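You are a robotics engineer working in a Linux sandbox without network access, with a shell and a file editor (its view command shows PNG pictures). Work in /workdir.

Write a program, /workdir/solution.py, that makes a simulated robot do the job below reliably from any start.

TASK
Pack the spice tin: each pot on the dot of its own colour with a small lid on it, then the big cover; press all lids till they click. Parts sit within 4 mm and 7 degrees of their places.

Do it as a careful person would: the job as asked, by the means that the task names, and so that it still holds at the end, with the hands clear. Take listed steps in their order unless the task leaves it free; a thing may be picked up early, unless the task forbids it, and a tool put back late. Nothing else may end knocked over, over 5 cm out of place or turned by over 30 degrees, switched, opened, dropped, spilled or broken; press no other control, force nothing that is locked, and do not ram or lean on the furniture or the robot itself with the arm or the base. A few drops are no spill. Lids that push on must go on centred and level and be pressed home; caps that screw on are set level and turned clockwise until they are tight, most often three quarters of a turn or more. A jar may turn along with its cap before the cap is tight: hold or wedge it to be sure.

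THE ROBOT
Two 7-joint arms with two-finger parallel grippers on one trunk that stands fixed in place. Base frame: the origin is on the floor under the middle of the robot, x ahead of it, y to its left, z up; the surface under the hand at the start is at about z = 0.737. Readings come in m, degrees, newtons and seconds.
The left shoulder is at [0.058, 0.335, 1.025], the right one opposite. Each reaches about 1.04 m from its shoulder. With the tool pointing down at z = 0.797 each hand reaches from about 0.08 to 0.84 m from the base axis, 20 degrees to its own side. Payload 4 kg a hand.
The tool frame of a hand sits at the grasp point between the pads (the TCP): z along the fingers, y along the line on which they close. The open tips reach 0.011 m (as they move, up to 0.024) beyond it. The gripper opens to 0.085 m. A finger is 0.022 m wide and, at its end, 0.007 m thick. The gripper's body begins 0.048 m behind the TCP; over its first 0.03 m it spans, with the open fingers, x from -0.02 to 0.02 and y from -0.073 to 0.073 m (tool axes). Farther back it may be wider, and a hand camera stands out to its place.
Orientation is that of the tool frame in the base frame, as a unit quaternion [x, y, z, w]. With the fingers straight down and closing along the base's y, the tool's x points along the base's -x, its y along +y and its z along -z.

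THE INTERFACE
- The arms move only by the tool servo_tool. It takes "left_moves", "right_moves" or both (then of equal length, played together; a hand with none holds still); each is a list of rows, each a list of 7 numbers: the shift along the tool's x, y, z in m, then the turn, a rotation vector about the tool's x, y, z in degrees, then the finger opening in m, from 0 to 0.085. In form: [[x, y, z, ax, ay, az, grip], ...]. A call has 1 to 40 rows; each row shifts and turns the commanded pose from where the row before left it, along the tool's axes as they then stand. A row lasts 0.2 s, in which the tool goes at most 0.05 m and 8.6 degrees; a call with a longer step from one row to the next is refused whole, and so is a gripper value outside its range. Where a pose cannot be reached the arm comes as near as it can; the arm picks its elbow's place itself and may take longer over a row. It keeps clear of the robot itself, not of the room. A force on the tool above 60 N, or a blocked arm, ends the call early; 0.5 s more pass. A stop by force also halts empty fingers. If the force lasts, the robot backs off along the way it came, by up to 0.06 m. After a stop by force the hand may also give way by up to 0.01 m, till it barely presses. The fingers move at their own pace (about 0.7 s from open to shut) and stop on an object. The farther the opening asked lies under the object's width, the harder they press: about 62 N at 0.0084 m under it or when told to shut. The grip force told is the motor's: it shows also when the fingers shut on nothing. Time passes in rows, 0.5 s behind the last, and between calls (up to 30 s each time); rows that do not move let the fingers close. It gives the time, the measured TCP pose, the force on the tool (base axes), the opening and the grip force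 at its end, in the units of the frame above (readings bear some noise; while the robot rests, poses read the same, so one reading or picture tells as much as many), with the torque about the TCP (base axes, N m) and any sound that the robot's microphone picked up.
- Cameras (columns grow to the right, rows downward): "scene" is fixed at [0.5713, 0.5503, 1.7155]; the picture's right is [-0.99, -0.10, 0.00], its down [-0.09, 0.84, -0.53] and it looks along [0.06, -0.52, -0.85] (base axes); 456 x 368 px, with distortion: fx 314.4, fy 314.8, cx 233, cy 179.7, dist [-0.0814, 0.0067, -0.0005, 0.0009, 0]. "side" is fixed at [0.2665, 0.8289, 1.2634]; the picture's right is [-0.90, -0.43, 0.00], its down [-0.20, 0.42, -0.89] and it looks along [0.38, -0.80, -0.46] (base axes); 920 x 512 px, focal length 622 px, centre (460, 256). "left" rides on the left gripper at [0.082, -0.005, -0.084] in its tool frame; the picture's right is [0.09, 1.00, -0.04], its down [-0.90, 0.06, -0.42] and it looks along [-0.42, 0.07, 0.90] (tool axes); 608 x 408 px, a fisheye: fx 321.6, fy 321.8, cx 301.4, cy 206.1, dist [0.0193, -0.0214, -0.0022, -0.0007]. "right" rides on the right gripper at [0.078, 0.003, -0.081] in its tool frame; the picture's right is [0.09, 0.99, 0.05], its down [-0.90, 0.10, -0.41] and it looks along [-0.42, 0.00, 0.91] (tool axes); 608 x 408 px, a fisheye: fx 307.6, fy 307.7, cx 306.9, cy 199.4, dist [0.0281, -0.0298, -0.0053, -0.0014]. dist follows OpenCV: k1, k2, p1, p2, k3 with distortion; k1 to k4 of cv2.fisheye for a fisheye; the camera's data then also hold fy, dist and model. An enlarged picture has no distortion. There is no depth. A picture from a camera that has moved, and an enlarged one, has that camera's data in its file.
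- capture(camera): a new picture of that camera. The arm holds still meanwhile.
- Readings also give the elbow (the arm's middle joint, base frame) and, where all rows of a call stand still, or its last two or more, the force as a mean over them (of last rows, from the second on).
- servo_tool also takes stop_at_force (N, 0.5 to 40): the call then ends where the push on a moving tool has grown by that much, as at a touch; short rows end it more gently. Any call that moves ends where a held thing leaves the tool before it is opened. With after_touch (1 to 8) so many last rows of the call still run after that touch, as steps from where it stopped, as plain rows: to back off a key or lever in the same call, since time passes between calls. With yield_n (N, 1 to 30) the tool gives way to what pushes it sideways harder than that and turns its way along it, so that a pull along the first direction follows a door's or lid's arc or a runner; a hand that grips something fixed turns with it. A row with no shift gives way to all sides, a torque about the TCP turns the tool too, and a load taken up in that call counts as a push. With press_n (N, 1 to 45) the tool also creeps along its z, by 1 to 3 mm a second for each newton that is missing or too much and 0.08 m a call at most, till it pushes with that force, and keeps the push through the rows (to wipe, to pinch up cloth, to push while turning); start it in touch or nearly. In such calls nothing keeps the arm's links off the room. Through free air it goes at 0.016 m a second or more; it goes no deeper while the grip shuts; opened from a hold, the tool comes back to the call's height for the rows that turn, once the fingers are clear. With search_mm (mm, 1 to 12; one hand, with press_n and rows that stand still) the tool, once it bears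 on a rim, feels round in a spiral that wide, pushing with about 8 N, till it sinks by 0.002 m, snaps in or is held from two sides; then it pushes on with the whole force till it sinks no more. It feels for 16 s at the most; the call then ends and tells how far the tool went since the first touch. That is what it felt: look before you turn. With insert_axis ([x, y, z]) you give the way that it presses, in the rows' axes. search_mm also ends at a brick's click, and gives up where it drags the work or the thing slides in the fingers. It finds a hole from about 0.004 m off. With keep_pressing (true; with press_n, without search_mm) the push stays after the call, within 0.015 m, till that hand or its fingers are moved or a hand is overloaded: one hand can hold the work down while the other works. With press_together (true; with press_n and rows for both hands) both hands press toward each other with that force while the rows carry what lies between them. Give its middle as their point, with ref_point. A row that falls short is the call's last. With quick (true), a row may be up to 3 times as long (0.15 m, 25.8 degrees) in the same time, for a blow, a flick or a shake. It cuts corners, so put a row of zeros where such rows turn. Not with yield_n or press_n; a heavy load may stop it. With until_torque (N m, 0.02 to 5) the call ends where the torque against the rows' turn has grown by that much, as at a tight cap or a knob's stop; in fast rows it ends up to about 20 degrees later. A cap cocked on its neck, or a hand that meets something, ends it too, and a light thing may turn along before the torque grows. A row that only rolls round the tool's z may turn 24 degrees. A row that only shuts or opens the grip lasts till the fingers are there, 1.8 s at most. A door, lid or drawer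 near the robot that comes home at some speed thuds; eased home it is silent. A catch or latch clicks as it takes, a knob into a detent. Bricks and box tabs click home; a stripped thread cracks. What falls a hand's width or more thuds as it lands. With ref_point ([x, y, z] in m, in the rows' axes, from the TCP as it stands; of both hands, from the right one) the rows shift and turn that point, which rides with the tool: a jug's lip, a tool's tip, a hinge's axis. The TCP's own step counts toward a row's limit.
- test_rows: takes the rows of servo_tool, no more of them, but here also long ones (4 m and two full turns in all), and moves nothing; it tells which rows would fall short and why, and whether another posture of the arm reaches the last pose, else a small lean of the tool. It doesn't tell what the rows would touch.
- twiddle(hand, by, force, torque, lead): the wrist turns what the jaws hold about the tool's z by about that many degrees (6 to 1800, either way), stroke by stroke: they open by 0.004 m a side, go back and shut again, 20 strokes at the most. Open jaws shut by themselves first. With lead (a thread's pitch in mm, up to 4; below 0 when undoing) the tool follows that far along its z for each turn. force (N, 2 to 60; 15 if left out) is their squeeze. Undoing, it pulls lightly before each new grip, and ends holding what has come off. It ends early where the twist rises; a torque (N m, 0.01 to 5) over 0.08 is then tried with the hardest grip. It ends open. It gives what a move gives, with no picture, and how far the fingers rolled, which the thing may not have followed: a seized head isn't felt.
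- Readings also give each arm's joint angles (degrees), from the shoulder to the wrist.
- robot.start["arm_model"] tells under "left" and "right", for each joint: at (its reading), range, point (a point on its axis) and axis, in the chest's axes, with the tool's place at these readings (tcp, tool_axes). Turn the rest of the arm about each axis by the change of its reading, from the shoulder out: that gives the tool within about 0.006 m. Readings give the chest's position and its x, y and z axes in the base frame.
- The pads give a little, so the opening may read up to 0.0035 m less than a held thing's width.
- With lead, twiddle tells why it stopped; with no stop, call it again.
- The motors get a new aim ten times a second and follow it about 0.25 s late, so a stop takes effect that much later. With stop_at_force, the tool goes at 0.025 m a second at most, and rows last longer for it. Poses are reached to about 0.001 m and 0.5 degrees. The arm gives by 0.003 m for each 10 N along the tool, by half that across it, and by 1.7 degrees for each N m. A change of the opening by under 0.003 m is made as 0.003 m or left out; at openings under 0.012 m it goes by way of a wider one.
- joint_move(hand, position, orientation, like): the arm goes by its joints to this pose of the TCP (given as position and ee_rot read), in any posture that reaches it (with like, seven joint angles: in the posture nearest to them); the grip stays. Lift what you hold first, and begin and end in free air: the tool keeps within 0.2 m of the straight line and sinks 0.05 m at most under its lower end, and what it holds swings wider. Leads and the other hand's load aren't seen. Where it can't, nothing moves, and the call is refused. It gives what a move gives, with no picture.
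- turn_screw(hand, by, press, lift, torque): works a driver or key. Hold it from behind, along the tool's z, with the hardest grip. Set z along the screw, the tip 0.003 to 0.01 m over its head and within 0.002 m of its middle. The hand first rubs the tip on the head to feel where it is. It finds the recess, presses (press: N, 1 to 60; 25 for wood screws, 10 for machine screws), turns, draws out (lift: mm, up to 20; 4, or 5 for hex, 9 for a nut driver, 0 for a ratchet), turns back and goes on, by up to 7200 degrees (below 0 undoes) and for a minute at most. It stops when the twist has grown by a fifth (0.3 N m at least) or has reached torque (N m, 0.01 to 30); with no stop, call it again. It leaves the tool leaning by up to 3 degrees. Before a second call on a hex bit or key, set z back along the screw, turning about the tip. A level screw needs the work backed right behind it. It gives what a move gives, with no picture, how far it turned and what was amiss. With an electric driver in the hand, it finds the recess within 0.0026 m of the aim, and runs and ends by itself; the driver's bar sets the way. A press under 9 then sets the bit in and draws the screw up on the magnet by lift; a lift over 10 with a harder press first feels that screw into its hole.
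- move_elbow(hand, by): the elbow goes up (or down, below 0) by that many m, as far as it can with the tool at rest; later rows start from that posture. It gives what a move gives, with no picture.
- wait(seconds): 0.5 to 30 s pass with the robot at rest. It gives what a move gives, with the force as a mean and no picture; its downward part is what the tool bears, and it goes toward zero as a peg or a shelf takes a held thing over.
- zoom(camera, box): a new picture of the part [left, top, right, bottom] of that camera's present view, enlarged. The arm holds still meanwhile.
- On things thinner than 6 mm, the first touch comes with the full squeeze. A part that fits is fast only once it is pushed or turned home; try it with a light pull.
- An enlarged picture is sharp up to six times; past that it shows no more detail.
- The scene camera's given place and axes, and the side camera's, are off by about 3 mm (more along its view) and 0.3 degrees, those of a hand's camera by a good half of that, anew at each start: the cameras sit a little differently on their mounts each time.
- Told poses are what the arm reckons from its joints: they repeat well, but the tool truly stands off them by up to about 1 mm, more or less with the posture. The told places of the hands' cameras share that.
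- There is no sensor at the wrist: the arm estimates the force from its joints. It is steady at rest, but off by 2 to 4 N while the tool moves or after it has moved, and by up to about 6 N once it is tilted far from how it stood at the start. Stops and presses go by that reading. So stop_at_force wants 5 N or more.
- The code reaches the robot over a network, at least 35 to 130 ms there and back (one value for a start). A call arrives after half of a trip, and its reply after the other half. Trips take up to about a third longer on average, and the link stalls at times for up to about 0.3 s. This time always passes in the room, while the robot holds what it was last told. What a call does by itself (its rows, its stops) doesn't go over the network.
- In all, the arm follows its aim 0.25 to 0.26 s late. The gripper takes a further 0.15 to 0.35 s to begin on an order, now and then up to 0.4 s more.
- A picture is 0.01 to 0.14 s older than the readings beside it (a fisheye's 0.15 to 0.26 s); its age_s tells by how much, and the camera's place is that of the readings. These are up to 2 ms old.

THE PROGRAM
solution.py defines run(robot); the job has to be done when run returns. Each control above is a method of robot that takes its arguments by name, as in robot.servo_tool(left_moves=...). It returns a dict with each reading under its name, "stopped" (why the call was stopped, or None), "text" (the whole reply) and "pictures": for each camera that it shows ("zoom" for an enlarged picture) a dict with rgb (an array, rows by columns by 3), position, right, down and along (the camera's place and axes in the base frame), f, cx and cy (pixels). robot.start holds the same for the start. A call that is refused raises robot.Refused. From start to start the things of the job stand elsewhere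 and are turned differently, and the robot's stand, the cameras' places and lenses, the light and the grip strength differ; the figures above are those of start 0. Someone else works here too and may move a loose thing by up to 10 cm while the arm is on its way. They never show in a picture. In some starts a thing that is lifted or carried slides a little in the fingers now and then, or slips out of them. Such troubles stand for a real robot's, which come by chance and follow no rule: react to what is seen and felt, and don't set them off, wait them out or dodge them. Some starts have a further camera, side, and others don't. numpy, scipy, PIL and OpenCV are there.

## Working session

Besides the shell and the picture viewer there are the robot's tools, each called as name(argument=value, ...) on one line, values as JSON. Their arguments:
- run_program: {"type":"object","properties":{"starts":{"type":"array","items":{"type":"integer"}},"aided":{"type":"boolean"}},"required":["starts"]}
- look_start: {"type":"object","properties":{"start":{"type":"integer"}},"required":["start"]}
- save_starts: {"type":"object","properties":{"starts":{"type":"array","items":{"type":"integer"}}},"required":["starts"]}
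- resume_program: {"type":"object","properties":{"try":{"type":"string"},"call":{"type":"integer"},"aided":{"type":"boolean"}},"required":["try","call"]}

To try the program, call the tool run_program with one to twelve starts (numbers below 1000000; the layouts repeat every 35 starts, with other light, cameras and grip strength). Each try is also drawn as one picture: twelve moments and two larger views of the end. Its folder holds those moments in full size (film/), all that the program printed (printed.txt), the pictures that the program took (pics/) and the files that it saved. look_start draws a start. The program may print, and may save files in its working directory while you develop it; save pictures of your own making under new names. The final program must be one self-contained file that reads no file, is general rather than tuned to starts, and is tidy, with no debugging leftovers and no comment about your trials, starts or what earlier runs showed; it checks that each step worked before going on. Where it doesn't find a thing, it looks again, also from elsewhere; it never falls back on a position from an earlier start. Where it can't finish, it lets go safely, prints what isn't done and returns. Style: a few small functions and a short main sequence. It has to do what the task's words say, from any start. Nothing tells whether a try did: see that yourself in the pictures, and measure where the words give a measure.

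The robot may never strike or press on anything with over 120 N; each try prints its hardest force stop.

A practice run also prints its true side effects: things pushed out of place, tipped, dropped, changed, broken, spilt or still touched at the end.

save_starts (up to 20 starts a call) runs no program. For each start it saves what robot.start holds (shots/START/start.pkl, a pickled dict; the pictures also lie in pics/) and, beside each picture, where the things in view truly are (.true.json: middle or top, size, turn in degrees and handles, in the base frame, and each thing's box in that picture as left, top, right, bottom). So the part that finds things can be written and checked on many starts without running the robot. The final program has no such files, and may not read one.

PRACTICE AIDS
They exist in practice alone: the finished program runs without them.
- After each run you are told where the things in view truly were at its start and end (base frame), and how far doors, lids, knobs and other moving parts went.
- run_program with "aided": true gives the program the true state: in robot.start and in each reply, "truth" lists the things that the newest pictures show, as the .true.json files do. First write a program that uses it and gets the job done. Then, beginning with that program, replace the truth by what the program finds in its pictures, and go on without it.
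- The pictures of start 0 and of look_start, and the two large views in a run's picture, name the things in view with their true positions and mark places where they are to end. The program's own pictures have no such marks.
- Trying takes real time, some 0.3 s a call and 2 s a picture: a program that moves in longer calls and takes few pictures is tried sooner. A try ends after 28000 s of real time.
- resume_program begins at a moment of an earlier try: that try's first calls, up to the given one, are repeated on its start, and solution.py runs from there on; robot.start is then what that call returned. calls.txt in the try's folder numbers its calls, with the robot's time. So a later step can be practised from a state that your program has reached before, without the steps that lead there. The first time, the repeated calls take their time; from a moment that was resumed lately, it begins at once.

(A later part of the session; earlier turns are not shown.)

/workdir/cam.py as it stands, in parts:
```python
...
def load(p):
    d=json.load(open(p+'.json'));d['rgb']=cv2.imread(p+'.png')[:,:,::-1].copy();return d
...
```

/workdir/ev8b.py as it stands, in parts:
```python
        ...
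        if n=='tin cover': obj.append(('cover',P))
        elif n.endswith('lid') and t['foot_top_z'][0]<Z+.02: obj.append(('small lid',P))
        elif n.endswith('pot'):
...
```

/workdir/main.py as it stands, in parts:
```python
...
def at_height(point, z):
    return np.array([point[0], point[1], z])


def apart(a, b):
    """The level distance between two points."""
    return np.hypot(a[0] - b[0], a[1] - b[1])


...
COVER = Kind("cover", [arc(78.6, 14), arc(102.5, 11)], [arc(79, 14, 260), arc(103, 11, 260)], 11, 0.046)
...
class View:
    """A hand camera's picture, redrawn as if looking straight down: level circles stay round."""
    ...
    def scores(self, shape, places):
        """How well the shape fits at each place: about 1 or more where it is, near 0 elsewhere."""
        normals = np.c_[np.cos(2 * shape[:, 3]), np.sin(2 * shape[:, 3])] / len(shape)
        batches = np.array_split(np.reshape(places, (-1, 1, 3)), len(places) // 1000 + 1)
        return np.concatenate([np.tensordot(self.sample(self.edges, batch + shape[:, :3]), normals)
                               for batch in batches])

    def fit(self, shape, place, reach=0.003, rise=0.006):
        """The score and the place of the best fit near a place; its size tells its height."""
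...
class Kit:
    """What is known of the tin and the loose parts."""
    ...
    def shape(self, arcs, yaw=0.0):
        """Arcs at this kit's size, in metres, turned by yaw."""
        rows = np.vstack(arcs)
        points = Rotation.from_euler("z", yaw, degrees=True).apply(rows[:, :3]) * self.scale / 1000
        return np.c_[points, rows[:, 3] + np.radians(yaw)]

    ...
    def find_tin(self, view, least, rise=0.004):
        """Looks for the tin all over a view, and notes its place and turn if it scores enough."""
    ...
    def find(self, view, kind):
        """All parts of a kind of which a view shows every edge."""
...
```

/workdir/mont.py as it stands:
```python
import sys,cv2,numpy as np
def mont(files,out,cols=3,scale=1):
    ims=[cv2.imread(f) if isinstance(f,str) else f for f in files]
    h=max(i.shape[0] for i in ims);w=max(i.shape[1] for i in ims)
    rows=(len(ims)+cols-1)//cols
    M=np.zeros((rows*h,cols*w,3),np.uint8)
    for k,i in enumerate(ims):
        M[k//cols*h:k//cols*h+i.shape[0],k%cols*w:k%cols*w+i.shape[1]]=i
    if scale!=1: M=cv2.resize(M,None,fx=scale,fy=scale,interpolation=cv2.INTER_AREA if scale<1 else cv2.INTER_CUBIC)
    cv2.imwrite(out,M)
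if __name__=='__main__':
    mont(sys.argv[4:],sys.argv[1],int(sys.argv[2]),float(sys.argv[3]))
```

View /workdir/v/pairs.png

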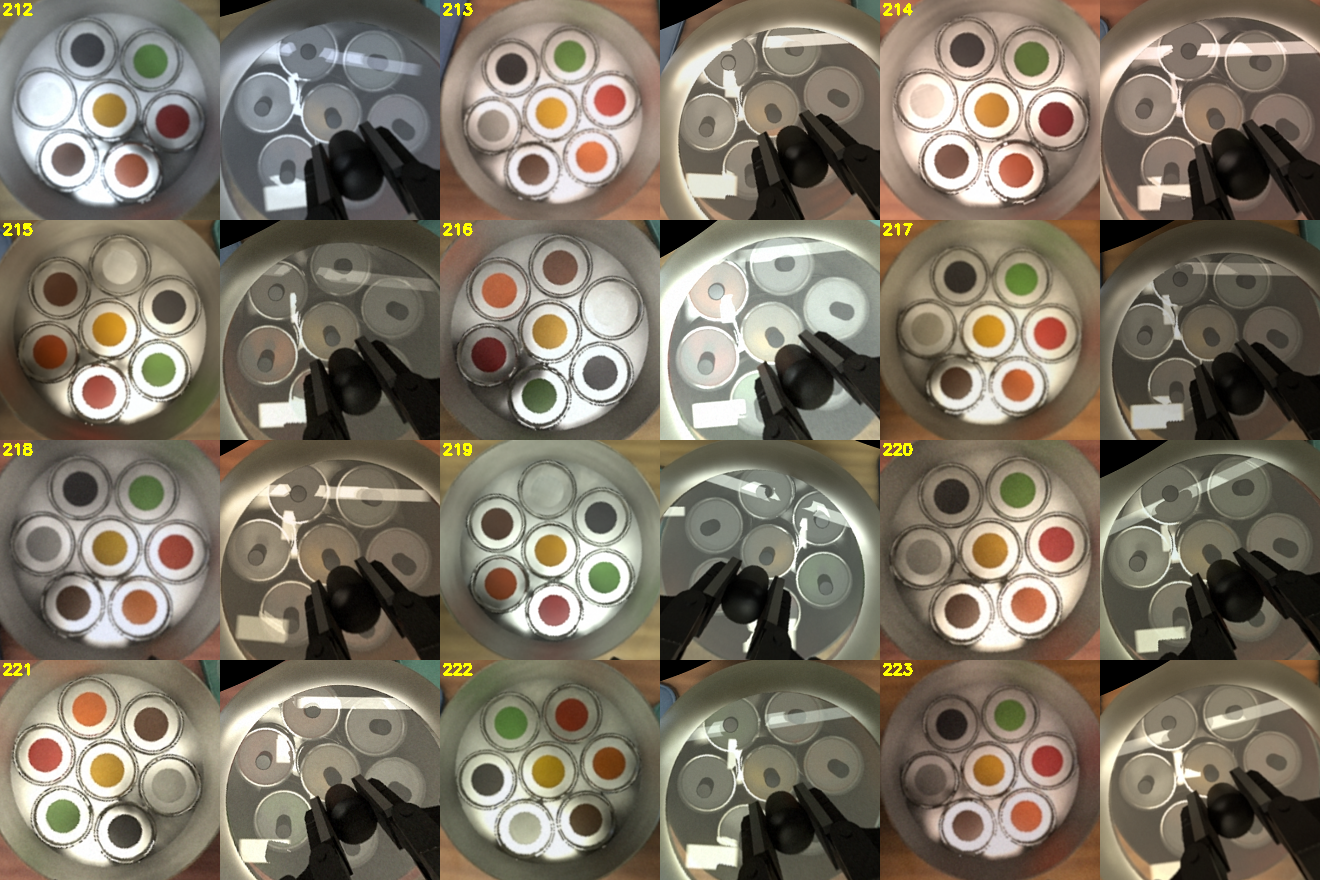

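run_program(starts=[224,225,226,227,228,229,230,231,232,233,234,235])

```text
start 224: the program ran to its end; ended at 537 s after 316 calls; force stops 0; side effects: none; picture: runs/019_start224/film.png
truly, at the start (base frame, m): spice tin middle [0.707, -0.101, 0.766], turned -104.0 degrees; turmeric pot middle [0.684, -0.491, 0.757], turned -77.0 degrees; chilli pot middle [0.784, -0.464, 0.757], turned 31.0 degrees; coriander pot middle [0.673, -0.299, 0.757], turned 95.0 degrees; mustard pot middle [0.571, -0.393, 0.757], turned -136.0 degrees; salt pot middle [0.58, -0.479, 0.757], turned -62.0 degrees; cumin pot middle [0.791, -0.366, 0.757], turned 86.0 degrees; lentil pot middle [0.675, -0.396, 0.757], turned 97.0 degrees; pot lid middle [0.441, 0.139, 0.745], turned 19.0 degrees; pot lid middle [0.777, -0.294, 0.749], turned -23.0 degrees; pot lid middle [0.635, 0.332, 0.749], turned 43.0 degrees; pot lid middle [0.594, 0.221, 0.749], turned 22.0 degrees; pot lid middle [0.372, -0.329, 0.745], turned 157.0 degrees; pot lid middle [0.73, 0.299, 0.749], turned -59.0 degrees; pot lid middle [0.804, 0.25, 0.749], turned -7.0 degrees; tin cover middle [0.72, 0.133, 0.756], turned 163.0 degrees
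truly, at the end (base frame, m): spice tin middle [0.707, -0.101, 0.766], turned -104.0 degrees; turmeric pot middle [0.708, -0.101, 0.757], turned -42.0 degrees; chilli pot middle [0.692, -0.161, 0.757], turned 58.0 degrees; coriander pot middle [0.75, -0.145, 0.757], turned 107.0 degrees; mustard pot middle [0.765, -0.085, 0.757], turned -109.0 degrees; salt pot middle [0.722, -0.044, 0.757], turned -25.0 degrees; cumin pot middle [0.665, -0.06, 0.757], turned 112.0 degrees; lentil pot middle [0.649, -0.119, 0.757], turned 122.0 degrees; pot lid middle [0.765, -0.085, 0.782], turned -13.0 degrees; pot lid middle [0.722, -0.044, 0.782], turned -3.0 degrees; pot lid middle [0.649, -0.119, 0.782], turned -33.0 degrees; pot lid middle [0.665, -0.06, 0.782], turned -29.0 degrees; pot lid middle [0.708, -0.101, 0.782], turned 117.0 degrees; pot lid middle [0.692, -0.161, 0.782], turned -134.0 degrees; pot lid middle [0.75, -0.145, 0.782], turned -78.0 degrees; tin cover middle [0.707, -0.101, 0.807], turned 146.0 degrees
Trouble: the small lid has moved.
The tin is packed and all lids have clicked.

start 225: the program ran to its end; ended at 508 s after 295 calls; force stops 0; side effects: none; picture: runs/019_start225/film.png
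truly, at the start (base frame, m): spice tin middle [0.709, -0.101, 0.772], turned -82.0 degrees; turmeric pot middle [0.743, 0.208, 0.763], turned 175.0 degrees; chilli pot middle [0.689, 0.312, 0.763], turned -5.0 degrees; coriander pot middle [0.673, 0.135, 0.763], turned -27.0 degrees; mustard pot middle [0.758, 0.138, 0.763], turned -124.0 degrees; salt pot middle [0.574, 0.11, 0.763], turned -97.0 degrees; cumin pot middle [0.562, 0.208, 0.763], turned 169.0 degrees; lentil pot middle [0.67, 0.233, 0.763], turned -71.0 degrees; pot lid middle [0.407, 0.179, 0.75], turned 125.0 degrees; pot lid middle [0.765, 0.285, 0.754], turned 117.0 degrees; pot lid middle [0.57, -0.3, 0.754], turned -103.0 degrees; pot lid middle [0.594, -0.373, 0.754], turned -169.0 degrees; pot lid middle [0.441, -0.353, 0.75], turned 51.0 degrees; pot lid middle [0.662, -0.299, 0.754], turned -94.0 degrees; pot lid middle [0.778, -0.268, 0.754], turned 24.0 degrees; tin cover middle [0.741, -0.423, 0.762], turned -54.0 degrees
truly, at the end (base frame, m): spice tin middle [0.71, -0.101, 0.772], turned -82.0 degrees; turmeric pot middle [0.711, -0.101, 0.763], turned 151.0 degrees; chilli pot middle [0.719, -0.164, 0.763], turned -40.0 degrees; coriander pot middle [0.77, -0.124, 0.763], turned -48.0 degrees; mustard pot middle [0.761, -0.061, 0.763], turned -138.0 degrees; salt pot middle [0.701, -0.037, 0.763], turned -113.0 degrees; cumin pot middle [0.652, -0.076, 0.763], turned 148.0 degrees; lentil pot middle [0.66, -0.14, 0.763], turned -100.0 degrees; pot lid middle [0.711, -0.101, 0.789], turned 115.0 degrees; pot lid middle [0.761, -0.061, 0.789], turned 92.0 degrees; pot lid middle [0.701, -0.037, 0.789], turned -82.0 degrees; pot lid middle [0.66, -0.14, 0.789], turned -110.0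 degrees; pot lid middle [0.77, -0.124, 0.789], turned 70.0 degrees; pot lid middle [0.652, -0.076, 0.789], turned -64.0 degrees; pot lid middle [0.719, -0.164, 0.789], turned 57.0 degrees; tin cover middle [0.71, -0.101, 0.816], turned -27.0 degrees
Trouble: the small lid has moved.
The tin is packed and all lids have clicked.

start 226: the program ran to its end; ended at 502 s after 308 calls; force stops 0; side effects: none; picture: runs/019_start226/film.png
truly, at the start (base frame, m): spice tin middle [0.701, -0.051, 0.775], turned -96.0 degrees; turmeric pot middle [0.659, 0.335, 0.766], turned 88.0 degrees; chilli pot middle [0.55, 0.257, 0.766], turned -15.0 degrees; coriander pot middle [0.772, 0.153, 0.766], turned -35.0 degrees; mustard pot middle [0.762, 0.235, 0.766], turned 153.0 degrees; salt pot middle [0.684, 0.168, 0.766], turned 72.0 degrees; cumin pot middle [0.57, 0.174, 0.766], turned 105.0 degrees; lentil pot middle [0.664, 0.244, 0.766], turned -117.0 degrees; pot lid middle [0.566, 0.368, 0.758], turned -131.0 degrees; pot lid middle [0.78, 0.336, 0.758], turned 165.0 degrees; pot lid middle [0.598, -0.241, 0.758], turned 157.0 degrees; pot lid middle [0.599, -0.334, 0.758], turned 36.0 degrees; pot lid middle [0.478, -0.312, 0.754], turned -168.0 degrees; pot lid middle [0.692, -0.208, 0.758], turned 169.0 degrees; pot lid middle [0.796, -0.206, 0.758], turned 105.0 degrees; tin cover middle [0.769, -0.374, 0.765], turned 22.0 degrees
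truly, at the end (base frame, m): spice tin middle [0.702, -0.052, 0.775], turned -96.0 degrees; turmeric pot middle [0.702, -0.052, 0.766], turned 57.0 degrees; chilli pot middle [0.696, -0.112, 0.766], turned -46.0 degrees; coriander pot middle [0.752, -0.088, 0.766], turned -52.0 degrees; mustard pot middle [0.758, -0.028, 0.766], turned 133.0 degrees; salt pot middle [0.71, 0.008, 0.766], turned 61.0 degrees; cumin pot middle [0.654, -0.017, 0.766], turned 91.0 degrees; lentil pot middle [0.647, -0.076, 0.766], turned -143.0 degrees; pot lid middle [0.702, -0.052, 0.791], turned -166.0 degrees; pot lid middle [0.758, -0.028, 0.791], turned 137.0 degrees; pot lid middle [0.654, -0.017, 0.791], turned -171.0 degrees; pot lid middle [0.696, -0.112, 0.791], turned 55.0 degrees; pot lid middle [0.71, 0.008, 0.791], turned -136.0 degrees; pot lid middle [0.647, -0.076, 0.791], turned 178.0 degrees; pot lid middle [0.752, -0.088, 0.791], turned 140.0 degrees; tin cover middle [0.702, -0.052, 0.816], turned 48.0 degrees
Trouble: the small lid has moved.
The tin is packed and all lids have clicked.

start 227: the program ran to its end; ended at 485 s after 294 calls; force stops 0; side effects: none; picture: runs/019_start227/film.png
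truly, at the start (base frame, m): spice tin middle [0.6, 0.014, 0.779], turned -176.0 degrees; turmeric pot middle [0.63, 0.219, 0.77], turned 88.0 degrees; chilli pot middle [0.739, 0.25, 0.77], turned 85.0 degrees; coriander pot middle [0.529, 0.234, 0.77], turned -25.0 degrees; mustard pot middle [0.621, 0.312, 0.77], turned 136.0 degrees; salt pot middle [0.552, 0.301, 0.77], turned 144.0 degrees; cumin pot middle [0.639, 0.404, 0.77], turned 5.0 degrees; lentil pot middle [0.727, 0.343, 0.77], turned 96.0 degrees; pot lid middle [0.427, 0.247, 0.758], turned -86.0 degrees; pot lid middle [0.718, 0.414, 0.761], turned -27.0 degrees; pot lid middle [0.569, -0.209, 0.761], turned 171.0 degrees; pot lid middle [0.566, -0.32, 0.761], turned -26.0 degrees; pot lid middle [0.425, -0.37, 0.758], turned 85.0 degrees; pot lid middle [0.659, -0.183, 0.761], turned 18.0 degrees; pot lid middle [0.751, -0.179, 0.761], turned 176.0 degrees; tin cover middle [0.715, -0.326, 0.769], turned -105.0 degrees
truly, at the end (base frame, m): spice tin middle [0.602, 0.013, 0.779], turned -176.0 degrees; turmeric pot middle [0.602, 0.013, 0.77], turned 68.0 degrees; chilli pot middle [0.541, 0.008, 0.77], turned 59.0 degrees; coriander pot middle [0.576, -0.041, 0.77], turned -49.0 degrees; mustard pot middle [0.636, -0.036, 0.77], turned 105.0 degrees; salt pot middle [0.662, 0.018, 0.77], turned 120.0 degrees; cumin pot middle [0.628, 0.067, 0.77], turned -27.0 degrees; lentil pot middle [0.568, 0.063, 0.77], turned 66.0 degrees; pot lid middle [0.602, 0.013, 0.794], turned -104.0 degrees; pot lid middle [0.662, 0.018, 0.794], turned -42.0 degrees; pot lid middle [0.628, 0.067, 0.794], turned -152.0 degrees; pot lid middle [0.576, -0.041, 0.794], turned 11.0 degrees; pot lid middle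 [0.541, 0.008, 0.794], turned 133.0 degrees; pot lid middle [0.568, 0.063, 0.794], turned 31.0 degrees; pot lid middle [0.636, -0.036, 0.794], turned -154.0 degrees; tin cover middle [0.602, 0.013, 0.819], turned -73.0 degrees
The tin is packed and all lids have clicked.

start 228: the program ran to its end; ended at 470 s after 280 calls; force stops 0; side effects: none; picture: runs/019_start228/film.png
truly, at the start (base frame, m): spice tin middle [0.57, 0.053, 0.78], turned -155.0 degrees; turmeric pot middle [0.642, 0.371, 0.77], turned -108.0 degrees; chilli pot middle [0.563, 0.448, 0.77], turned -60.0 degrees; coriander pot middle [0.746, 0.266, 0.77], turned -88.0 degrees; mustard pot middle [0.731, 0.337, 0.77], turned -17.0 degrees; salt pot middle [0.531, 0.291, 0.77], turned 157.0 degrees; cumin pot middle [0.641, 0.275, 0.77], turned 147.0 degrees; lentil pot middle [0.69, 0.441, 0.77], turned -90.0 degrees; pot lid middle [0.436, 0.375, 0.756], turned -127.0 degrees; pot lid middle [0.763, 0.461, 0.761], turned -107.0 degrees; pot lid middle [0.559, -0.149, 0.761], turned -132.0 degrees; pot lid middle [0.579, -0.23, 0.761], turned -19.0 degrees; pot lid middle [0.381, -0.225, 0.756], turned -27.0 degrees; pot lid middle [0.643, -0.105, 0.761], turned -177.0 degrees; pot lid middle [0.745, -0.088, 0.761], turned 170.0 degrees; tin cover middle [0.729, -0.237, 0.769], turned 84.0 degrees
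truly, at the end (base frame, m): spice tin middle [0.57, 0.053, 0.78], turned -155.0 degrees; turmeric pot middle [0.569, 0.053, 0.77], turned -139.0 degrees; chilli pot middle [0.509, 0.026, 0.77], turned -107.0 degrees; coriander pot middle [0.563, -0.013, 0.77], turned -117.0 degrees; mustard pot middle [0.624, 0.015, 0.77], turned -47.0 degrees; salt pot middle [0.631, 0.081, 0.77], turned 139.0 degrees; cumin pot middle [0.575, 0.119, 0.77], turned 131.0 degrees; lentil pot middle [0.516, 0.091, 0.77], turned -128.0 degrees; pot lid middle [0.569, 0.053, 0.797], turned -162.0 degrees; pot lid middle [0.516, 0.091, 0.797], turned -145.0 degrees; pot lid middle [0.575, 0.119, 0.797], turned -110.0 degrees; pot lid middle [0.563, -0.013, 0.797], turned 29.0 degrees; pot lid middle [0.631, 0.081, 0.797], turned 26.0 degrees; pot lid middle [0.509, 0.026, 0.797], turned -175.0 degrees; pot lid middle [0.624, 0.015, 0.797], turned -144.0 degrees; tin cover middle [0.57, 0.053, 0.824], turned 115.0 degrees
Trouble: the fingers are empty.
The tin is packed and all lids have clicked.

start 229: the program ran to its end; ended at 464 s after 285 calls; force stops 0; side effects: none; picture: runs/019_start229/film.png
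truly, at the start (base frame, m): spice tin middle [0.692, -0.008, 0.766], turned -115.0 degrees; turmeric pot middle [0.556, 0.208, 0.757], turned -128.0 degrees; chilli pot middle [0.744, 0.273, 0.757], turned -101.0 degrees; coriander pot middle [0.757, 0.202, 0.757], turned -52.0 degrees; mustard pot middle [0.657, 0.197, 0.757], turned -48.0 degrees; salt pot middle [0.654, 0.271, 0.757], turned 42.0 degrees; cumin pot middle [0.584, 0.341, 0.757], turned -180.0 degrees; lentil pot middle [0.684, 0.377, 0.757], turned -12.0 degrees; pot lid middle [0.471, 0.296, 0.744], turned 2.0 degrees; pot lid middle [0.762, 0.369, 0.748], turned -39.0 degrees; pot lid middle [0.518, -0.159, 0.748], turned -17.0 degrees; pot lid middle [0.507, -0.252, 0.748], turned 173.0 degrees; pot lid middle [0.419, -0.158, 0.744], turned 67.0 degrees; pot lid middle [0.612, -0.162, 0.748], turned 143.0 degrees; pot lid middle [0.705, -0.169, 0.748], turned -155.0 degrees; tin cover middle [0.65, -0.305, 0.756], turned 165.0 degrees
truly, at the end (base frame, m): spice tin middle [0.692, -0.009, 0.766], turned -115.0 degrees; turmeric pot middle [0.693, -0.009, 0.757], turned -142.0 degrees; chilli pot middle [0.666, -0.068, 0.757], turned -129.0 degrees; coriander pot middle [0.73, -0.062, 0.757], turned -72.0 degrees; mustard pot middle [0.758, -0.002, 0.757], turned -61.0 degrees; salt pot middle [0.72, 0.051, 0.757], turned 25.0 degrees; cumin pot middle [0.655, 0.044, 0.757], turned 154.0 degrees; lentil pot middle [0.628, -0.014, 0.757], turned -47.0 degrees; pot lid middle [0.693, -0.009, 0.783], turned -21.0 degrees; pot lid middle [0.655, 0.044, 0.783], turned -67.0 degrees; pot lid middle [0.72, 0.051, 0.783], turned 9.0 degrees; pot lid middle [0.628, -0.014, 0.783], turned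 -134.0 degrees; pot lid middle [0.758, -0.002, 0.783], turned 96.0 degrees; pot lid middle [0.666, -0.068, 0.783], turned 153.0 degrees; pot lid middle [0.73, -0.062, 0.783], turned -118.0 degrees; tin cover middle [0.692, -0.009, 0.81], turned -171.0 degrees
Trouble: the small lid has moved.
The tin is packed and all lids have clicked.

start 230: the program ran to its end; ended at 625 s after 380 calls; force stops 0; side effects: none; picture: runs/019_start230/film.png
truly, at the start (base frame, m): spice tin middle [0.709, -0.025, 0.77], turned -19.0 degrees; turmeric pot middle [0.66, 0.175, 0.76], turned -111.0 degrees; chilli pot middle [0.858, 0.278, 0.76], turned -89.0 degrees; coriander pot middle [0.655, 0.296, 0.76], turned -92.0 degrees; mustard pot middle [0.851, 0.129, 0.76], turned -53.0 degrees; salt pot middle [0.77, 0.371, 0.76], turned 172.0 degrees; cumin pot middle [0.777, 0.281, 0.76], turned 135.0 degrees; lentil pot middle [0.765, 0.191, 0.76], turned 167.0 degrees; pot lid middle [0.689, 0.371, 0.75], turned -11.0 degrees; pot lid middle [0.863, 0.36, 0.75], turned -17.0 degrees; pot lid middle [0.588, -0.247, 0.75], turned -179.0 degrees; pot lid middle [0.605, -0.336, 0.75], turned 157.0 degrees; pot lid middle [0.434, -0.367, 0.746], turned -115.0 degrees; pot lid middle [0.655, -0.212, 0.75], turned -146.0 degrees; pot lid middle [0.764, -0.194, 0.75], turned 38.0 degrees; tin cover middle [0.767, -0.361, 0.759], turned -153.0 degrees
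truly, at the end (base frame, m): spice tin middle [0.71, -0.025, 0.77], turned -19.0 degrees; turmeric pot middle [0.71, -0.026, 0.76], turned -125.0 degrees; chilli pot middle [0.774, -0.047, 0.76], turned -113.0 degrees; coriander pot middle [0.762, 0.019, 0.76], turned -112.0 degrees; mustard pot middle [0.698, 0.041, 0.76], turned -62.0 degrees; salt pot middle [0.647, -0.003, 0.76], turned 139.0 degrees; cumin pot middle [0.66, -0.069, 0.76], turned 105.0 degrees; lentil pot middle [0.723, -0.09, 0.76], turned 146.0 degrees; pot lid middle [0.71, -0.026, 0.787], turned -43.0 degrees; pot lid middle [0.698, 0.041, 0.787], turned -42.0 degrees; pot lid middle [0.774, -0.047, 0.787], turned -128.0 degrees; pot lid middle [0.66, -0.069, 0.787], turned -154.0 degrees; pot lid middle [0.762, 0.019, 0.787], turned -41.0 degrees; pot lid middle [0.647, -0.003, 0.787], turned -95.0 degrees; pot lid middle [0.723, -0.09, 0.787], turned 89.0 degrees; tin cover middle [0.71, -0.025, 0.815], turned -121.0 degrees
Trouble: the fingers are empty.
Trouble: a part is not in sight.
Trouble: the fingers are empty.
Trouble: the fingers are empty.
The tin is packed and all lids have clicked.

start 231: the program ran to its end; ended at 551 s after 332 calls; force stops 0; side effects: none; picture: runs/019_start231/film.png
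truly, at the start (base frame, m): spice tin middle [0.676, -0.033, 0.781], turned -99.0 degrees; turmeric pot middle [0.791, 0.144, 0.772], turned 36.0 degrees; chilli pot middle [0.605, 0.245, 0.772], turned 22.0 degrees; coriander pot middle [0.759, 0.237, 0.772], turned 35.0 degrees; mustard pot middle [0.693, 0.266, 0.772], turned -110.0 degrees; salt pot middle [0.597, 0.143, 0.772], turned 74.0 degrees; cumin pot middle [0.687, 0.141, 0.772], turned -61.0 degrees; lentil pot middle [0.701, 0.342, 0.772], turned -73.0 degrees; pot lid middle [0.575, 0.343, 0.762], turned -61.0 degrees; pot lid middle [0.798, 0.329, 0.762], turned -37.0 degrees; pot lid middle [0.518, -0.243, 0.762], turned -46.0 degrees; pot lid middle [0.515, -0.316, 0.762], turned 13.0 degrees; pot lid middle [0.403, -0.335, 0.758], turned -17.0 degrees; pot lid middle [0.62, -0.221, 0.762], turned -107.0 degrees; pot lid middle [0.708, -0.195, 0.762], turned -46.0 degrees; tin cover middle [0.665, -0.376, 0.77], turned 86.0 degrees
truly, at the end (base frame, m): spice tin middle [0.676, -0.034, 0.781], turned -99.0 degrees; turmeric pot middle [0.676, -0.034, 0.772], turned 20.0 degrees; chilli pot middle [0.666, -0.098, 0.772], turned -5.0 degrees; coriander pot middle [0.728, -0.075, 0.772], turned 10.0 degrees; mustard pot middle [0.736, -0.01, 0.772], turned -131.0 degrees; salt pot middle [0.685, 0.031, 0.772], turned 68.0 degrees; cumin pot middle [0.625, 0.007, 0.772], turned -74.0 degrees; lentil pot middle [0.616, -0.058, 0.772], turned -108.0 degrees; pot lid middle [0.676, -0.034, 0.798], turned -93.0 degrees; pot lid middle [0.685, 0.031, 0.798], turned -63.0 degrees; pot lid middle [0.736, -0.01, 0.798], turned 11.0 degrees; pot lid middle [0.666, -0.098, 0.798], turned 49.0 degrees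; pot lid middle [0.625, 0.007, 0.798], turned 23.0 degrees; pot lid middle [0.616, -0.058, 0.798], turned -60.0 degrees; pot lid middle [0.728, -0.075, 0.798], turned -16.0 degrees; tin cover middle [0.676, -0.034, 0.825], turned 116.0 degrees
Trouble: the small lid has moved.
The tin is packed and all lids have clicked.

start 232: the program ran to its end; ended at 625 s after 375 calls; force stops 0; side effects: none; picture: runs/019_start232/film.png
truly, at the start (base frame, m): spice tin middle [0.645, 0.013, 0.772], turned -112.0 degrees; turmeric pot middle [0.655, 0.354, 0.763], turned -99.0 degrees; chilli pot middle [0.666, 0.283, 0.763], turned 38.0 degrees; coriander pot middle [0.665, 0.177, 0.763], turned -147.0 degrees; mustard pot middle [0.763, 0.173, 0.763], turned -52.0 degrees; salt pot middle [0.554, 0.179, 0.763], turned -3.0 degrees; cumin pot middle [0.765, 0.248, 0.763], turned 46.0 degrees; lentil pot middle [0.592, 0.264, 0.763], turned 3.0 degrees; pot lid middle [0.58, 0.38, 0.754], turned -94.0 degrees; pot lid middle [0.768, 0.368, 0.754], turned 130.0 degrees; pot lid middle [0.546, -0.206, 0.754], turned -177.0 degrees; pot lid middle [0.536, -0.287, 0.754], turned 22.0 degrees; pot lid middle [0.568, -0.384, 0.754], turned -128.0 degrees; pot lid middle [0.612, -0.178, 0.754], turned 2.0 degrees; pot lid middle [0.732, -0.166, 0.754], turned -177.0 degrees; tin cover middle [0.693, -0.311, 0.762], turned 146.0 degrees
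truly, at the end (base frame, m): spice tin middle [0.649, 0.01, 0.772], turned -111.0 degrees; turmeric pot middle [0.649, 0.01, 0.763], turned -129.0 degrees; chilli pot middle [0.627, -0.047, 0.763], turned 10.0 degrees; coriander pot middle [0.688, -0.038, 0.763], turned -164.0 degrees; mustard pot middle [0.71, 0.019, 0.763], turned -66.0 degrees; salt pot middle [0.672, 0.068, 0.763], turned -10.0 degrees; cumin pot middle [0.611, 0.058, 0.763], turned 26.0 degrees; lentil pot middle [0.588, 0.001, 0.763], turned -22.0 degrees; pot lid middle [0.649, 0.01, 0.788], turned -128.0 degrees; pot lid middle [0.71, 0.019, 0.788], turned 101.0 degrees; pot lid middle [0.672, 0.068, 0.788], turned -123.0 degrees; pot lid middle [0.588, 0.001, 0.788], turned 73.0 degrees; pot lid middle [0.688, -0.038, 0.788], turned -60.0 degrees; pot lid middle [0.611, 0.058, 0.788], turned 18.0 degrees; pot lid middle [0.627, -0.047, 0.788], turned -135.0 degrees; tin cover middle [0.693, -0.311, 0.762], turned 146.0 degrees
Trouble: a part is not in sight.
Trouble: a part is not in sight.
Trouble: a part is not in sight.
Trouble: a part is not in sight.
Trouble: a part is not in sight.
Trouble: a part is not in sight.
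Not done: 0 of 7 pots are still to be packed, and the cover to be pressed on.

start 233: the program ran to its end; ended at 466 s after 273 calls; force stops 0; side effects: none; picture: runs/019_start233/film.png
truly, at the start (base frame, m): spice tin middle [0.7, 0.017, 0.771], turned -93.0 degrees; turmeric pot middle [0.566, 0.296, 0.762], turned -130.0 degrees; chilli pot middle [0.623, 0.419, 0.762], turned 159.0 degrees; coriander pot middle [0.752, 0.222, 0.762], turned 92.0 degrees; mustard pot middle [0.73, 0.32, 0.762], turned 55.0 degrees; salt pot middle [0.542, 0.217, 0.762], turned 61.0 degrees; cumin pot middle [0.633, 0.283, 0.762], turned -108.0 degrees; lentil pot middle [0.647, 0.21, 0.762], turned 94.0 degrees; pot lid middle [0.422, 0.216, 0.749], turned 147.0 degrees; pot lid middle [0.734, 0.391, 0.753], turned 34.0 degrees; pot lid middle [0.545, -0.232, 0.753], turned 81.0 degrees; pot lid middle [0.572, -0.323, 0.753], turned 32.0 degrees; pot lid middle [0.443, -0.293, 0.749], turned 137.0 degrees; pot lid middle [0.621, -0.196, 0.753], turned -17.0 degrees; pot lid middle [0.71, -0.152, 0.753], turned 123.0 degrees; tin cover middle [0.75, -0.299, 0.761], turned -128.0 degrees
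truly, at the end (base frame, m): spice tin middle [0.701, 0.015, 0.771], turned -93.0 degrees; turmeric pot middle [0.7, 0.015, 0.762], turned -151.0 degrees; chilli pot middle [0.697, -0.046, 0.762], turned 121.0 degrees; coriander pot middle [0.752, -0.018, 0.762], turned 74.0 degrees; mustard pot middle [0.755, 0.042, 0.762], turned 33.0 degrees; salt pot middle [0.704, 0.076, 0.762], turned 54.0 degrees; cumin pot middle [0.649, 0.049, 0.762], turned -129.0 degrees; lentil pot middle [0.646, -0.013, 0.762], turned 75.0 degrees; pot lid middle [0.7, 0.015, 0.787], turned 139.0 degrees; pot lid middle [0.755, 0.042, 0.787], turned -3.0 degrees; pot lid middle [0.649, 0.049, 0.787], turned 118.0 degrees; pot lid middle [0.752, -0.018, 0.787], turned 98.0 degrees; pot lid middle [0.704, 0.076, 0.787], turned -176.0 degrees; pot lid middle [0.646, -0.013, 0.787], turned -4.0 degrees; pot lid middle [0.697, -0.046, 0.787], turned 152.0 degrees; tin cover middle [0.701, 0.015, 0.812], turned -103.0 degrees
The tin is packed and all lids have clicked.

start 234: the program ran to its end; ended at 556 s after 334 calls; force stops 0; side effects: none; picture: runs/019_start234/film.png
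truly, at the start (base frame, m): spice tin middle [0.581, -0.01, 0.768], turned 106.0 degrees; turmeric pot middle [0.597, 0.354, 0.759], turned 9.0 degrees; chilli pot middle [0.553, 0.166, 0.759], turned 142.0 degrees; coriander pot middle [0.736, 0.274, 0.759], turned -141.0 degrees; mustard pot middle [0.762, 0.206, 0.759], turned -128.0 degrees; salt pot middle [0.549, 0.267, 0.759], turned 103.0 degrees; cumin pot middle [0.641, 0.183, 0.759], turned -132.0 degrees; lentil pot middle [0.624, 0.271, 0.759], turned 142.0 degrees; pot lid middle [0.517, 0.344, 0.75], turned 161.0 degrees; pot lid middle [0.686, 0.372, 0.75], turned 92.0 degrees; pot lid middle [0.54, -0.214, 0.75], turned -106.0 degrees; pot lid middle [0.562, -0.309, 0.75], turned 76.0 degrees; pot lid middle [0.422, -0.355, 0.746], turned -165.0 degrees; pot lid middle [0.62, -0.207, 0.75], turned 11.0 degrees; pot lid middle [0.715, -0.188, 0.75], turned 4.0 degrees; tin cover middle [0.71, -0.335, 0.758], turned -175.0 degrees
truly, at the end (base frame, m): spice tin middle [0.581, -0.01, 0.768], turned 106.0 degrees; turmeric pot middle [0.581, -0.009, 0.759], turned -27.0 degrees; chilli pot middle [0.563, 0.05, 0.759], turned 131.0 degrees; coriander pot middle [0.52, 0.005, 0.759], turned -171.0 degrees; mustard pot middle [0.537, -0.055, 0.759], turned -158.0 degrees; salt pot middle [0.598, -0.069, 0.759], turned 79.0 degrees; cumin pot middle [0.642, -0.024, 0.759], turned -149.0 degrees; lentil pot middle [0.625, 0.035, 0.759], turned 120.0 degrees; pot lid middle [0.581, -0.009, 0.785], turned 126.0 degrees; pot lid middle [0.642, -0.024, 0.785], turned 56.0 degrees; pot lid middle [0.625, 0.035, 0.785], turned -61.0 degrees; pot lid middle [0.537, -0.055, 0.785], turned 126.0 degrees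; pot lid middle [0.52, 0.005, 0.785], turned -113.0 degrees; pot lid middle [0.563, 0.05, 0.785], turned 56.0 degrees; pot lid middle [0.598, -0.069, 0.785], turned 42.0 degrees; tin cover middle [0.581, -0.01, 0.811], turned -143.0 degrees
Trouble: a part is not in sight.
The tin is packed and all lids have clicked.

start 235: the program ran to its end; ended at 473 s after 276 calls; force stops 0; side effects: none; picture: runs/019_start235/film.png
truly, at the start (base frame, m): spice tin middle [0.718, -0.024, 0.779], turned -117.0 degrees; turmeric pot middle [0.749, 0.25, 0.769], turned -95.0 degrees; chilli pot middle [0.743, 0.177, 0.769], turned -24.0 degrees; coriander pot middle [0.656, 0.27, 0.769], turned 67.0 degrees; mustard pot middle [0.682, 0.372, 0.769], turned 22.0 degrees; salt pot middle [0.56, 0.295, 0.769], turned -8.0 degrees; cumin pot middle [0.538, 0.2, 0.769], turned 133.0 degrees; lentil pot middle [0.641, 0.197, 0.769], turned -65.0 degrees; pot lid middle [0.591, 0.384, 0.76], turned -133.0 degrees; pot lid middle [0.79, 0.332, 0.76], turned 98.0 degrees; pot lid middle [0.59, -0.168, 0.76], turned -9.0 degrees; pot lid middle [0.554, -0.242, 0.76], turned -123.0 degrees; pot lid middle [0.534, -0.341, 0.76], turned -16.0 degrees; pot lid middle [0.664, -0.176, 0.76], turned -28.0 degrees; pot lid middle [0.77, -0.205, 0.76], turned -144.0 degrees; tin cover middle [0.673, -0.316, 0.768], turned 151.0 degrees
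truly, at the end (base frame, m): spice tin middle [0.718, -0.024, 0.779], turned -117.0 degrees; turmeric pot middle [0.718, -0.025, 0.77], turned -116.0 degrees; chilli pot middle [0.688, -0.082, 0.77], turned -45.0 degrees; coriander pot middle [0.753, -0.078, 0.77], turned 42.0 degrees; mustard pot middle [0.783, -0.021, 0.77], turned -9.0 degrees; salt pot middle [0.748, 0.034, 0.77], turned -27.0 degrees; cumin pot middle [0.683, 0.03, 0.77], turned 124.0 degrees; lentil pot middle [0.654, -0.028, 0.77], turned -84.0 degrees; pot lid middle [0.718, -0.025, 0.796], turned -167.0 degrees; pot lid middle [0.748, 0.034, 0.796], turned 76.0 degrees; pot lid middle [0.783, -0.021, 0.796], turned 8.0 degrees; pot lid middle [0.683, 0.03, 0.796], turned -63.0 degrees; pot lid middle [0.688, -0.082, 0.796], turned 46.0 degrees; pot lid middle [0.654, -0.028, 0.796], turned -20.0 degrees; pot lid middle [0.753, -0.078, 0.796], turned -53.0 degrees; tin cover middle [0.718, -0.024, 0.823], turned 174.0 degrees
The tin is packed and all lids have clicked.
```

```bash
cd /workdir && export OMP_NUM_THREADS=1 && cat > pv.py <<'E'
import glob,json,os,cv2,numpy as np
from main import *
def files(d): return [f for f in sorted(glob.glob(d+'/pics/*.json')) if not os.path.basename(f).startswith('000') and 'true' not in f]
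def view(f):
    j=json.load(open(f));j['rgb']=cv2.imread(f[:-5]+'.png')[:,:,::-1];return View(j)
def truth(n):
    T=json.load(open(glob.glob(f'shots/{n%35}/pics/*scene*.true.json')[0]));T=T if isinstance(T,list) else T['things']
    return T,[t for t in T if t['name']=='spice tin'][0]['size'][0]/.198
E
python - <<'E'
from pv import *
from mont import mont
np.set_printoptions(precision=3,suppress=True)
T,s=truth(232);cv=[t for t in T if t['name']=='tin cover'][0];p=at_height(cv['centre'],cv['foot_top_z'][0]);print(s,p)
k=Kit();k.scale=s;k.tin=np.array([.645,.013,.739])
F=files('runs/019_start232');print(len(F));ims=[]
for i,f in enumerate(F):
    j=json.load(open(f))
    if apart(j['position'],p)<.12 and (i<10 or i>55):
        v=view(f);sc,pl=v.fit(k.shape(COVER.arcs),p,.004,.01)
        print(i,f[-14:-5],v.eye,round(sc,2),(pl-p)*1000,[round(v.scores(k.shape([e]),pl)[0],2) for e in COVER.arcs],[t.place for t in k.find(v,COVER)][:1])
        if i>58: ims.append(f[:-5]+'.png')
mont(ims[-4:],'v/a.png',2)
E
```

```text
0.98989898989899 [ 0.693 -0.311  0.743]
104
5 019_right [ 0.707 -0.376  1.091] 1.24 [1.696 1.238 3.14 ] [np.float64(1.26), np.float64(1.22)] [array([ 0.695, -0.31 ,  0.746])]
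58 309_right [ 0.734 -0.303  0.948] 1.36 [3.34  1.247 3.14 ] [np.float64(1.49), np.float64(1.23)] [array([ 0.696, -0.31 ,  0.746])]
64 324_right [ 0.707 -0.375  1.09 ] 1.23 [1.257 1.096 3.14 ] [np.float64(1.22), np.float64(1.24)] [array([ 0.694, -0.31 ,  0.746])]
67 331_right [ 0.733 -0.308  0.947] 1.32 [3.184 1.566 3.14 ] [np.float64(1.45), np.float64(1.19)] [array([ 0.696, -0.309,  0.746])]
73 347_right [ 0.706 -0.386  1.092] 1.12 [1.077 0.399 2.69 ] [np.float64(1.11), np.float64(1.13)] [array([ 0.694, -0.311,  0.746])]
76 353_right [ 0.733 -0.318  0.947] 1.39 [2.994 0.135 2.69 ] [np.float64(1.55), np.float64(1.24)] [array([ 0.696, -0.311,  0.746])]
82 369_right [ 0.704 -0.367  1.092] 1.34 [1.31  1.294 2.69 ] [np.float64(1.34), np.float64(1.33)] [array([ 0.694, -0.31 ,  0.746])]
85 375_right [ 0.728 -0.29   0.95 ] 1.33 [2.755 2.431 3.14 ] [np.float64(1.43), np.float64(1.23)] [array([ 0.696, -0.309,  0.746])]
91 391_right [ 0.706 -0.382  1.092] 1.18 [1.18  0.832 2.69 ] [np.float64(1.19), np.float64(1.17)] [array([ 0.694, -0.31 ,  0.746])]
94 397_right [ 0.738 -0.308  0.949] 1.32 [3.059 0.776 3.14 ] [np.float64(1.41), np.float64(1.23)] [array([ 0.696, -0.31 ,  0.746])]
100 413_right [ 0.706 -0.377  1.091] 1.25 [1.542 0.631 3.14 ] [np.float64(1.23), np.float64(1.28)] [array([ 0.695, -0.31 ,  0.747])]
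103 419_right [ 0.735 -0.303  0.948] 1.35 [3.061 0.924 2.39 ] [np.float64(1.47), np.float64(1.23)] [array([ 0.696, -0.31 ,  0.745])]
```

View /workdir/v/a.png

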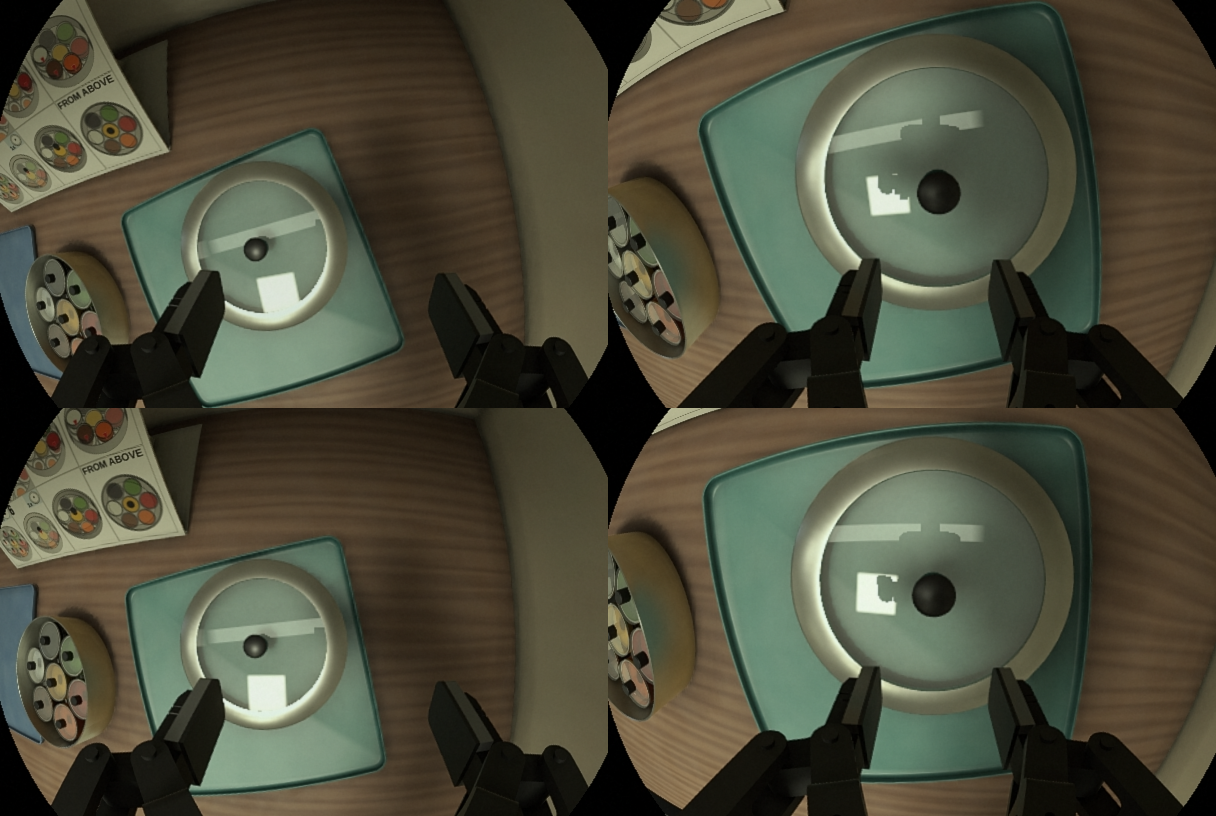

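```bash
cd /workdir && export OMP_NUM_THREADS=1 && cat >> pv.py <<'E'
def replay_start(F):
    kit=Kit();V=[view(f) for f in F[:11]]
    any(kit.find_tin(v,.7,.04) for v in sorted(V[:8],key=lambda v:apart(v.eye,kit.tin)))
    eyes,sights=[],[]
    for v in V[8:]:
        kit.find_tin(v,.8,.02);eyes.append(v.eye);sights.append(kit.tin-v.eye)
    scale=np.linalg.norm(eyes[0]-eyes[-1])/np.linalg.norm(sights[0]-sights[-1])
    kit.scale,kit.tin=scale,(eyes+scale*np.array(sights)).mean(0)
    return kit,V
E
python - <<'E'
from pv import *
np.set_printoptions(precision=4,suppress=True)
F=files('runs/019_start232');kit,V=replay_start(F);print(kit.scale,kit.tin,F[9][-14:])
kit.filled=list(range(7))
print(F[57][-14:],kit.find_tin(view(F[57]),.38),kit.tin)
v=view(F[58])
for z in np.arange(.728,.756,.002):
    kit.tin[2]=z;print(round(z,3),[(t.place,round(t.score,2)) for t in kit.find(v,COVER)][:1])
E
```

```text
0.9903543127098962 [0.6456 0.0099 0.7375] /032_left.json
/305_left.json True [0.6482 0.0092 0.7343]
0.728 []
0.73 []
0.732 []
0.734 []
0.736 []
0.738 [(array([ 0.6964, -0.3097,  0.7462]), np.float64(1.35))]
0.74 [(array([ 0.6962, -0.3098,  0.7459]), np.float64(1.36))]
0.742 [(array([ 0.6963, -0.3097,  0.7461]), np.float64(1.36))]
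0.744 [(array([ 0.6963, -0.3097,  0.7462]), np.float64(1.36))]
0.746 [(array([ 0.6962, -0.3097,  0.7459]), np.float64(1.36))]
0.748 [(array([ 0.6963, -0.3097,  0.7461]), np.float64(1.36))]
0.75 [(array([ 0.6963, -0.3097,  0.7462]), np.float64(1.36))]
0.752 [(array([ 0.6968, -0.3095,  0.7461]), np.float64(1.28))]
0.754 [(array([ 0.6973, -0.3083,  0.7476]), np.float64(0.85))]
0.756 []
```

```bash
cd /workdir && export OMP_NUM_THREADS=1 && python - <<'E'
import glob,re,numpy as np,collections
D=collections.defaultdict(list)
for f in glob.glob('runs/01[2357]_*/printed.txt'):
    for l in open(f):
        m=re.match(r'  TOUCH (\w+ [a-z ]*)\[(.*?)\]',l)
        if m: D['T '+m[1]].append(float(m[2].split()[2]))
        m=re.match(r'  FIT (\w+) score=(\S+) .* d=\[(.*?)\]',l)
        if m and float(m[2])>.7: D['F '+m[1]].append(float(m[3].split()[2]))
for k,v in D.items(): print(k,len(v),np.round(np.percentile(v,[0,2,50,98,100]),1),round(np.std(v),1))
E
```

```text
F grasp 344 [-4.3 -3.1 -1.7  0.4  0.7] 0.8
T grasp small lid  310 [-7.8 -6.3 -0.8  5.4  6.3] 2.5
F lower 449 [-9.5 -7.  -1.   5.5  7.1] 3.0
T lower small lid  211 [-2.8 -2.3 -0.8  0.8 25.7] 2.0
T lower closed pot  210 [-4.2 -3.5 -1.3  1.  13.5] 1.5
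F pack 209 [-2.9 -1.3  0.4  2.8  3.2] 1.0
T put_down   101 [-5.6 -4.9  0.8  6.7 58.9] 6.4
T grasp closed pot  1 [-0.1 -0.1 -0.1 -0.1 -0.1] 0.0
T grasp cover  33 [-10.7 -10.6  -1.7   2.    3.5] 4.0
T lower cover  28 [-4.  -3.6 -2.  -1.2 -1.1] 0.7
```

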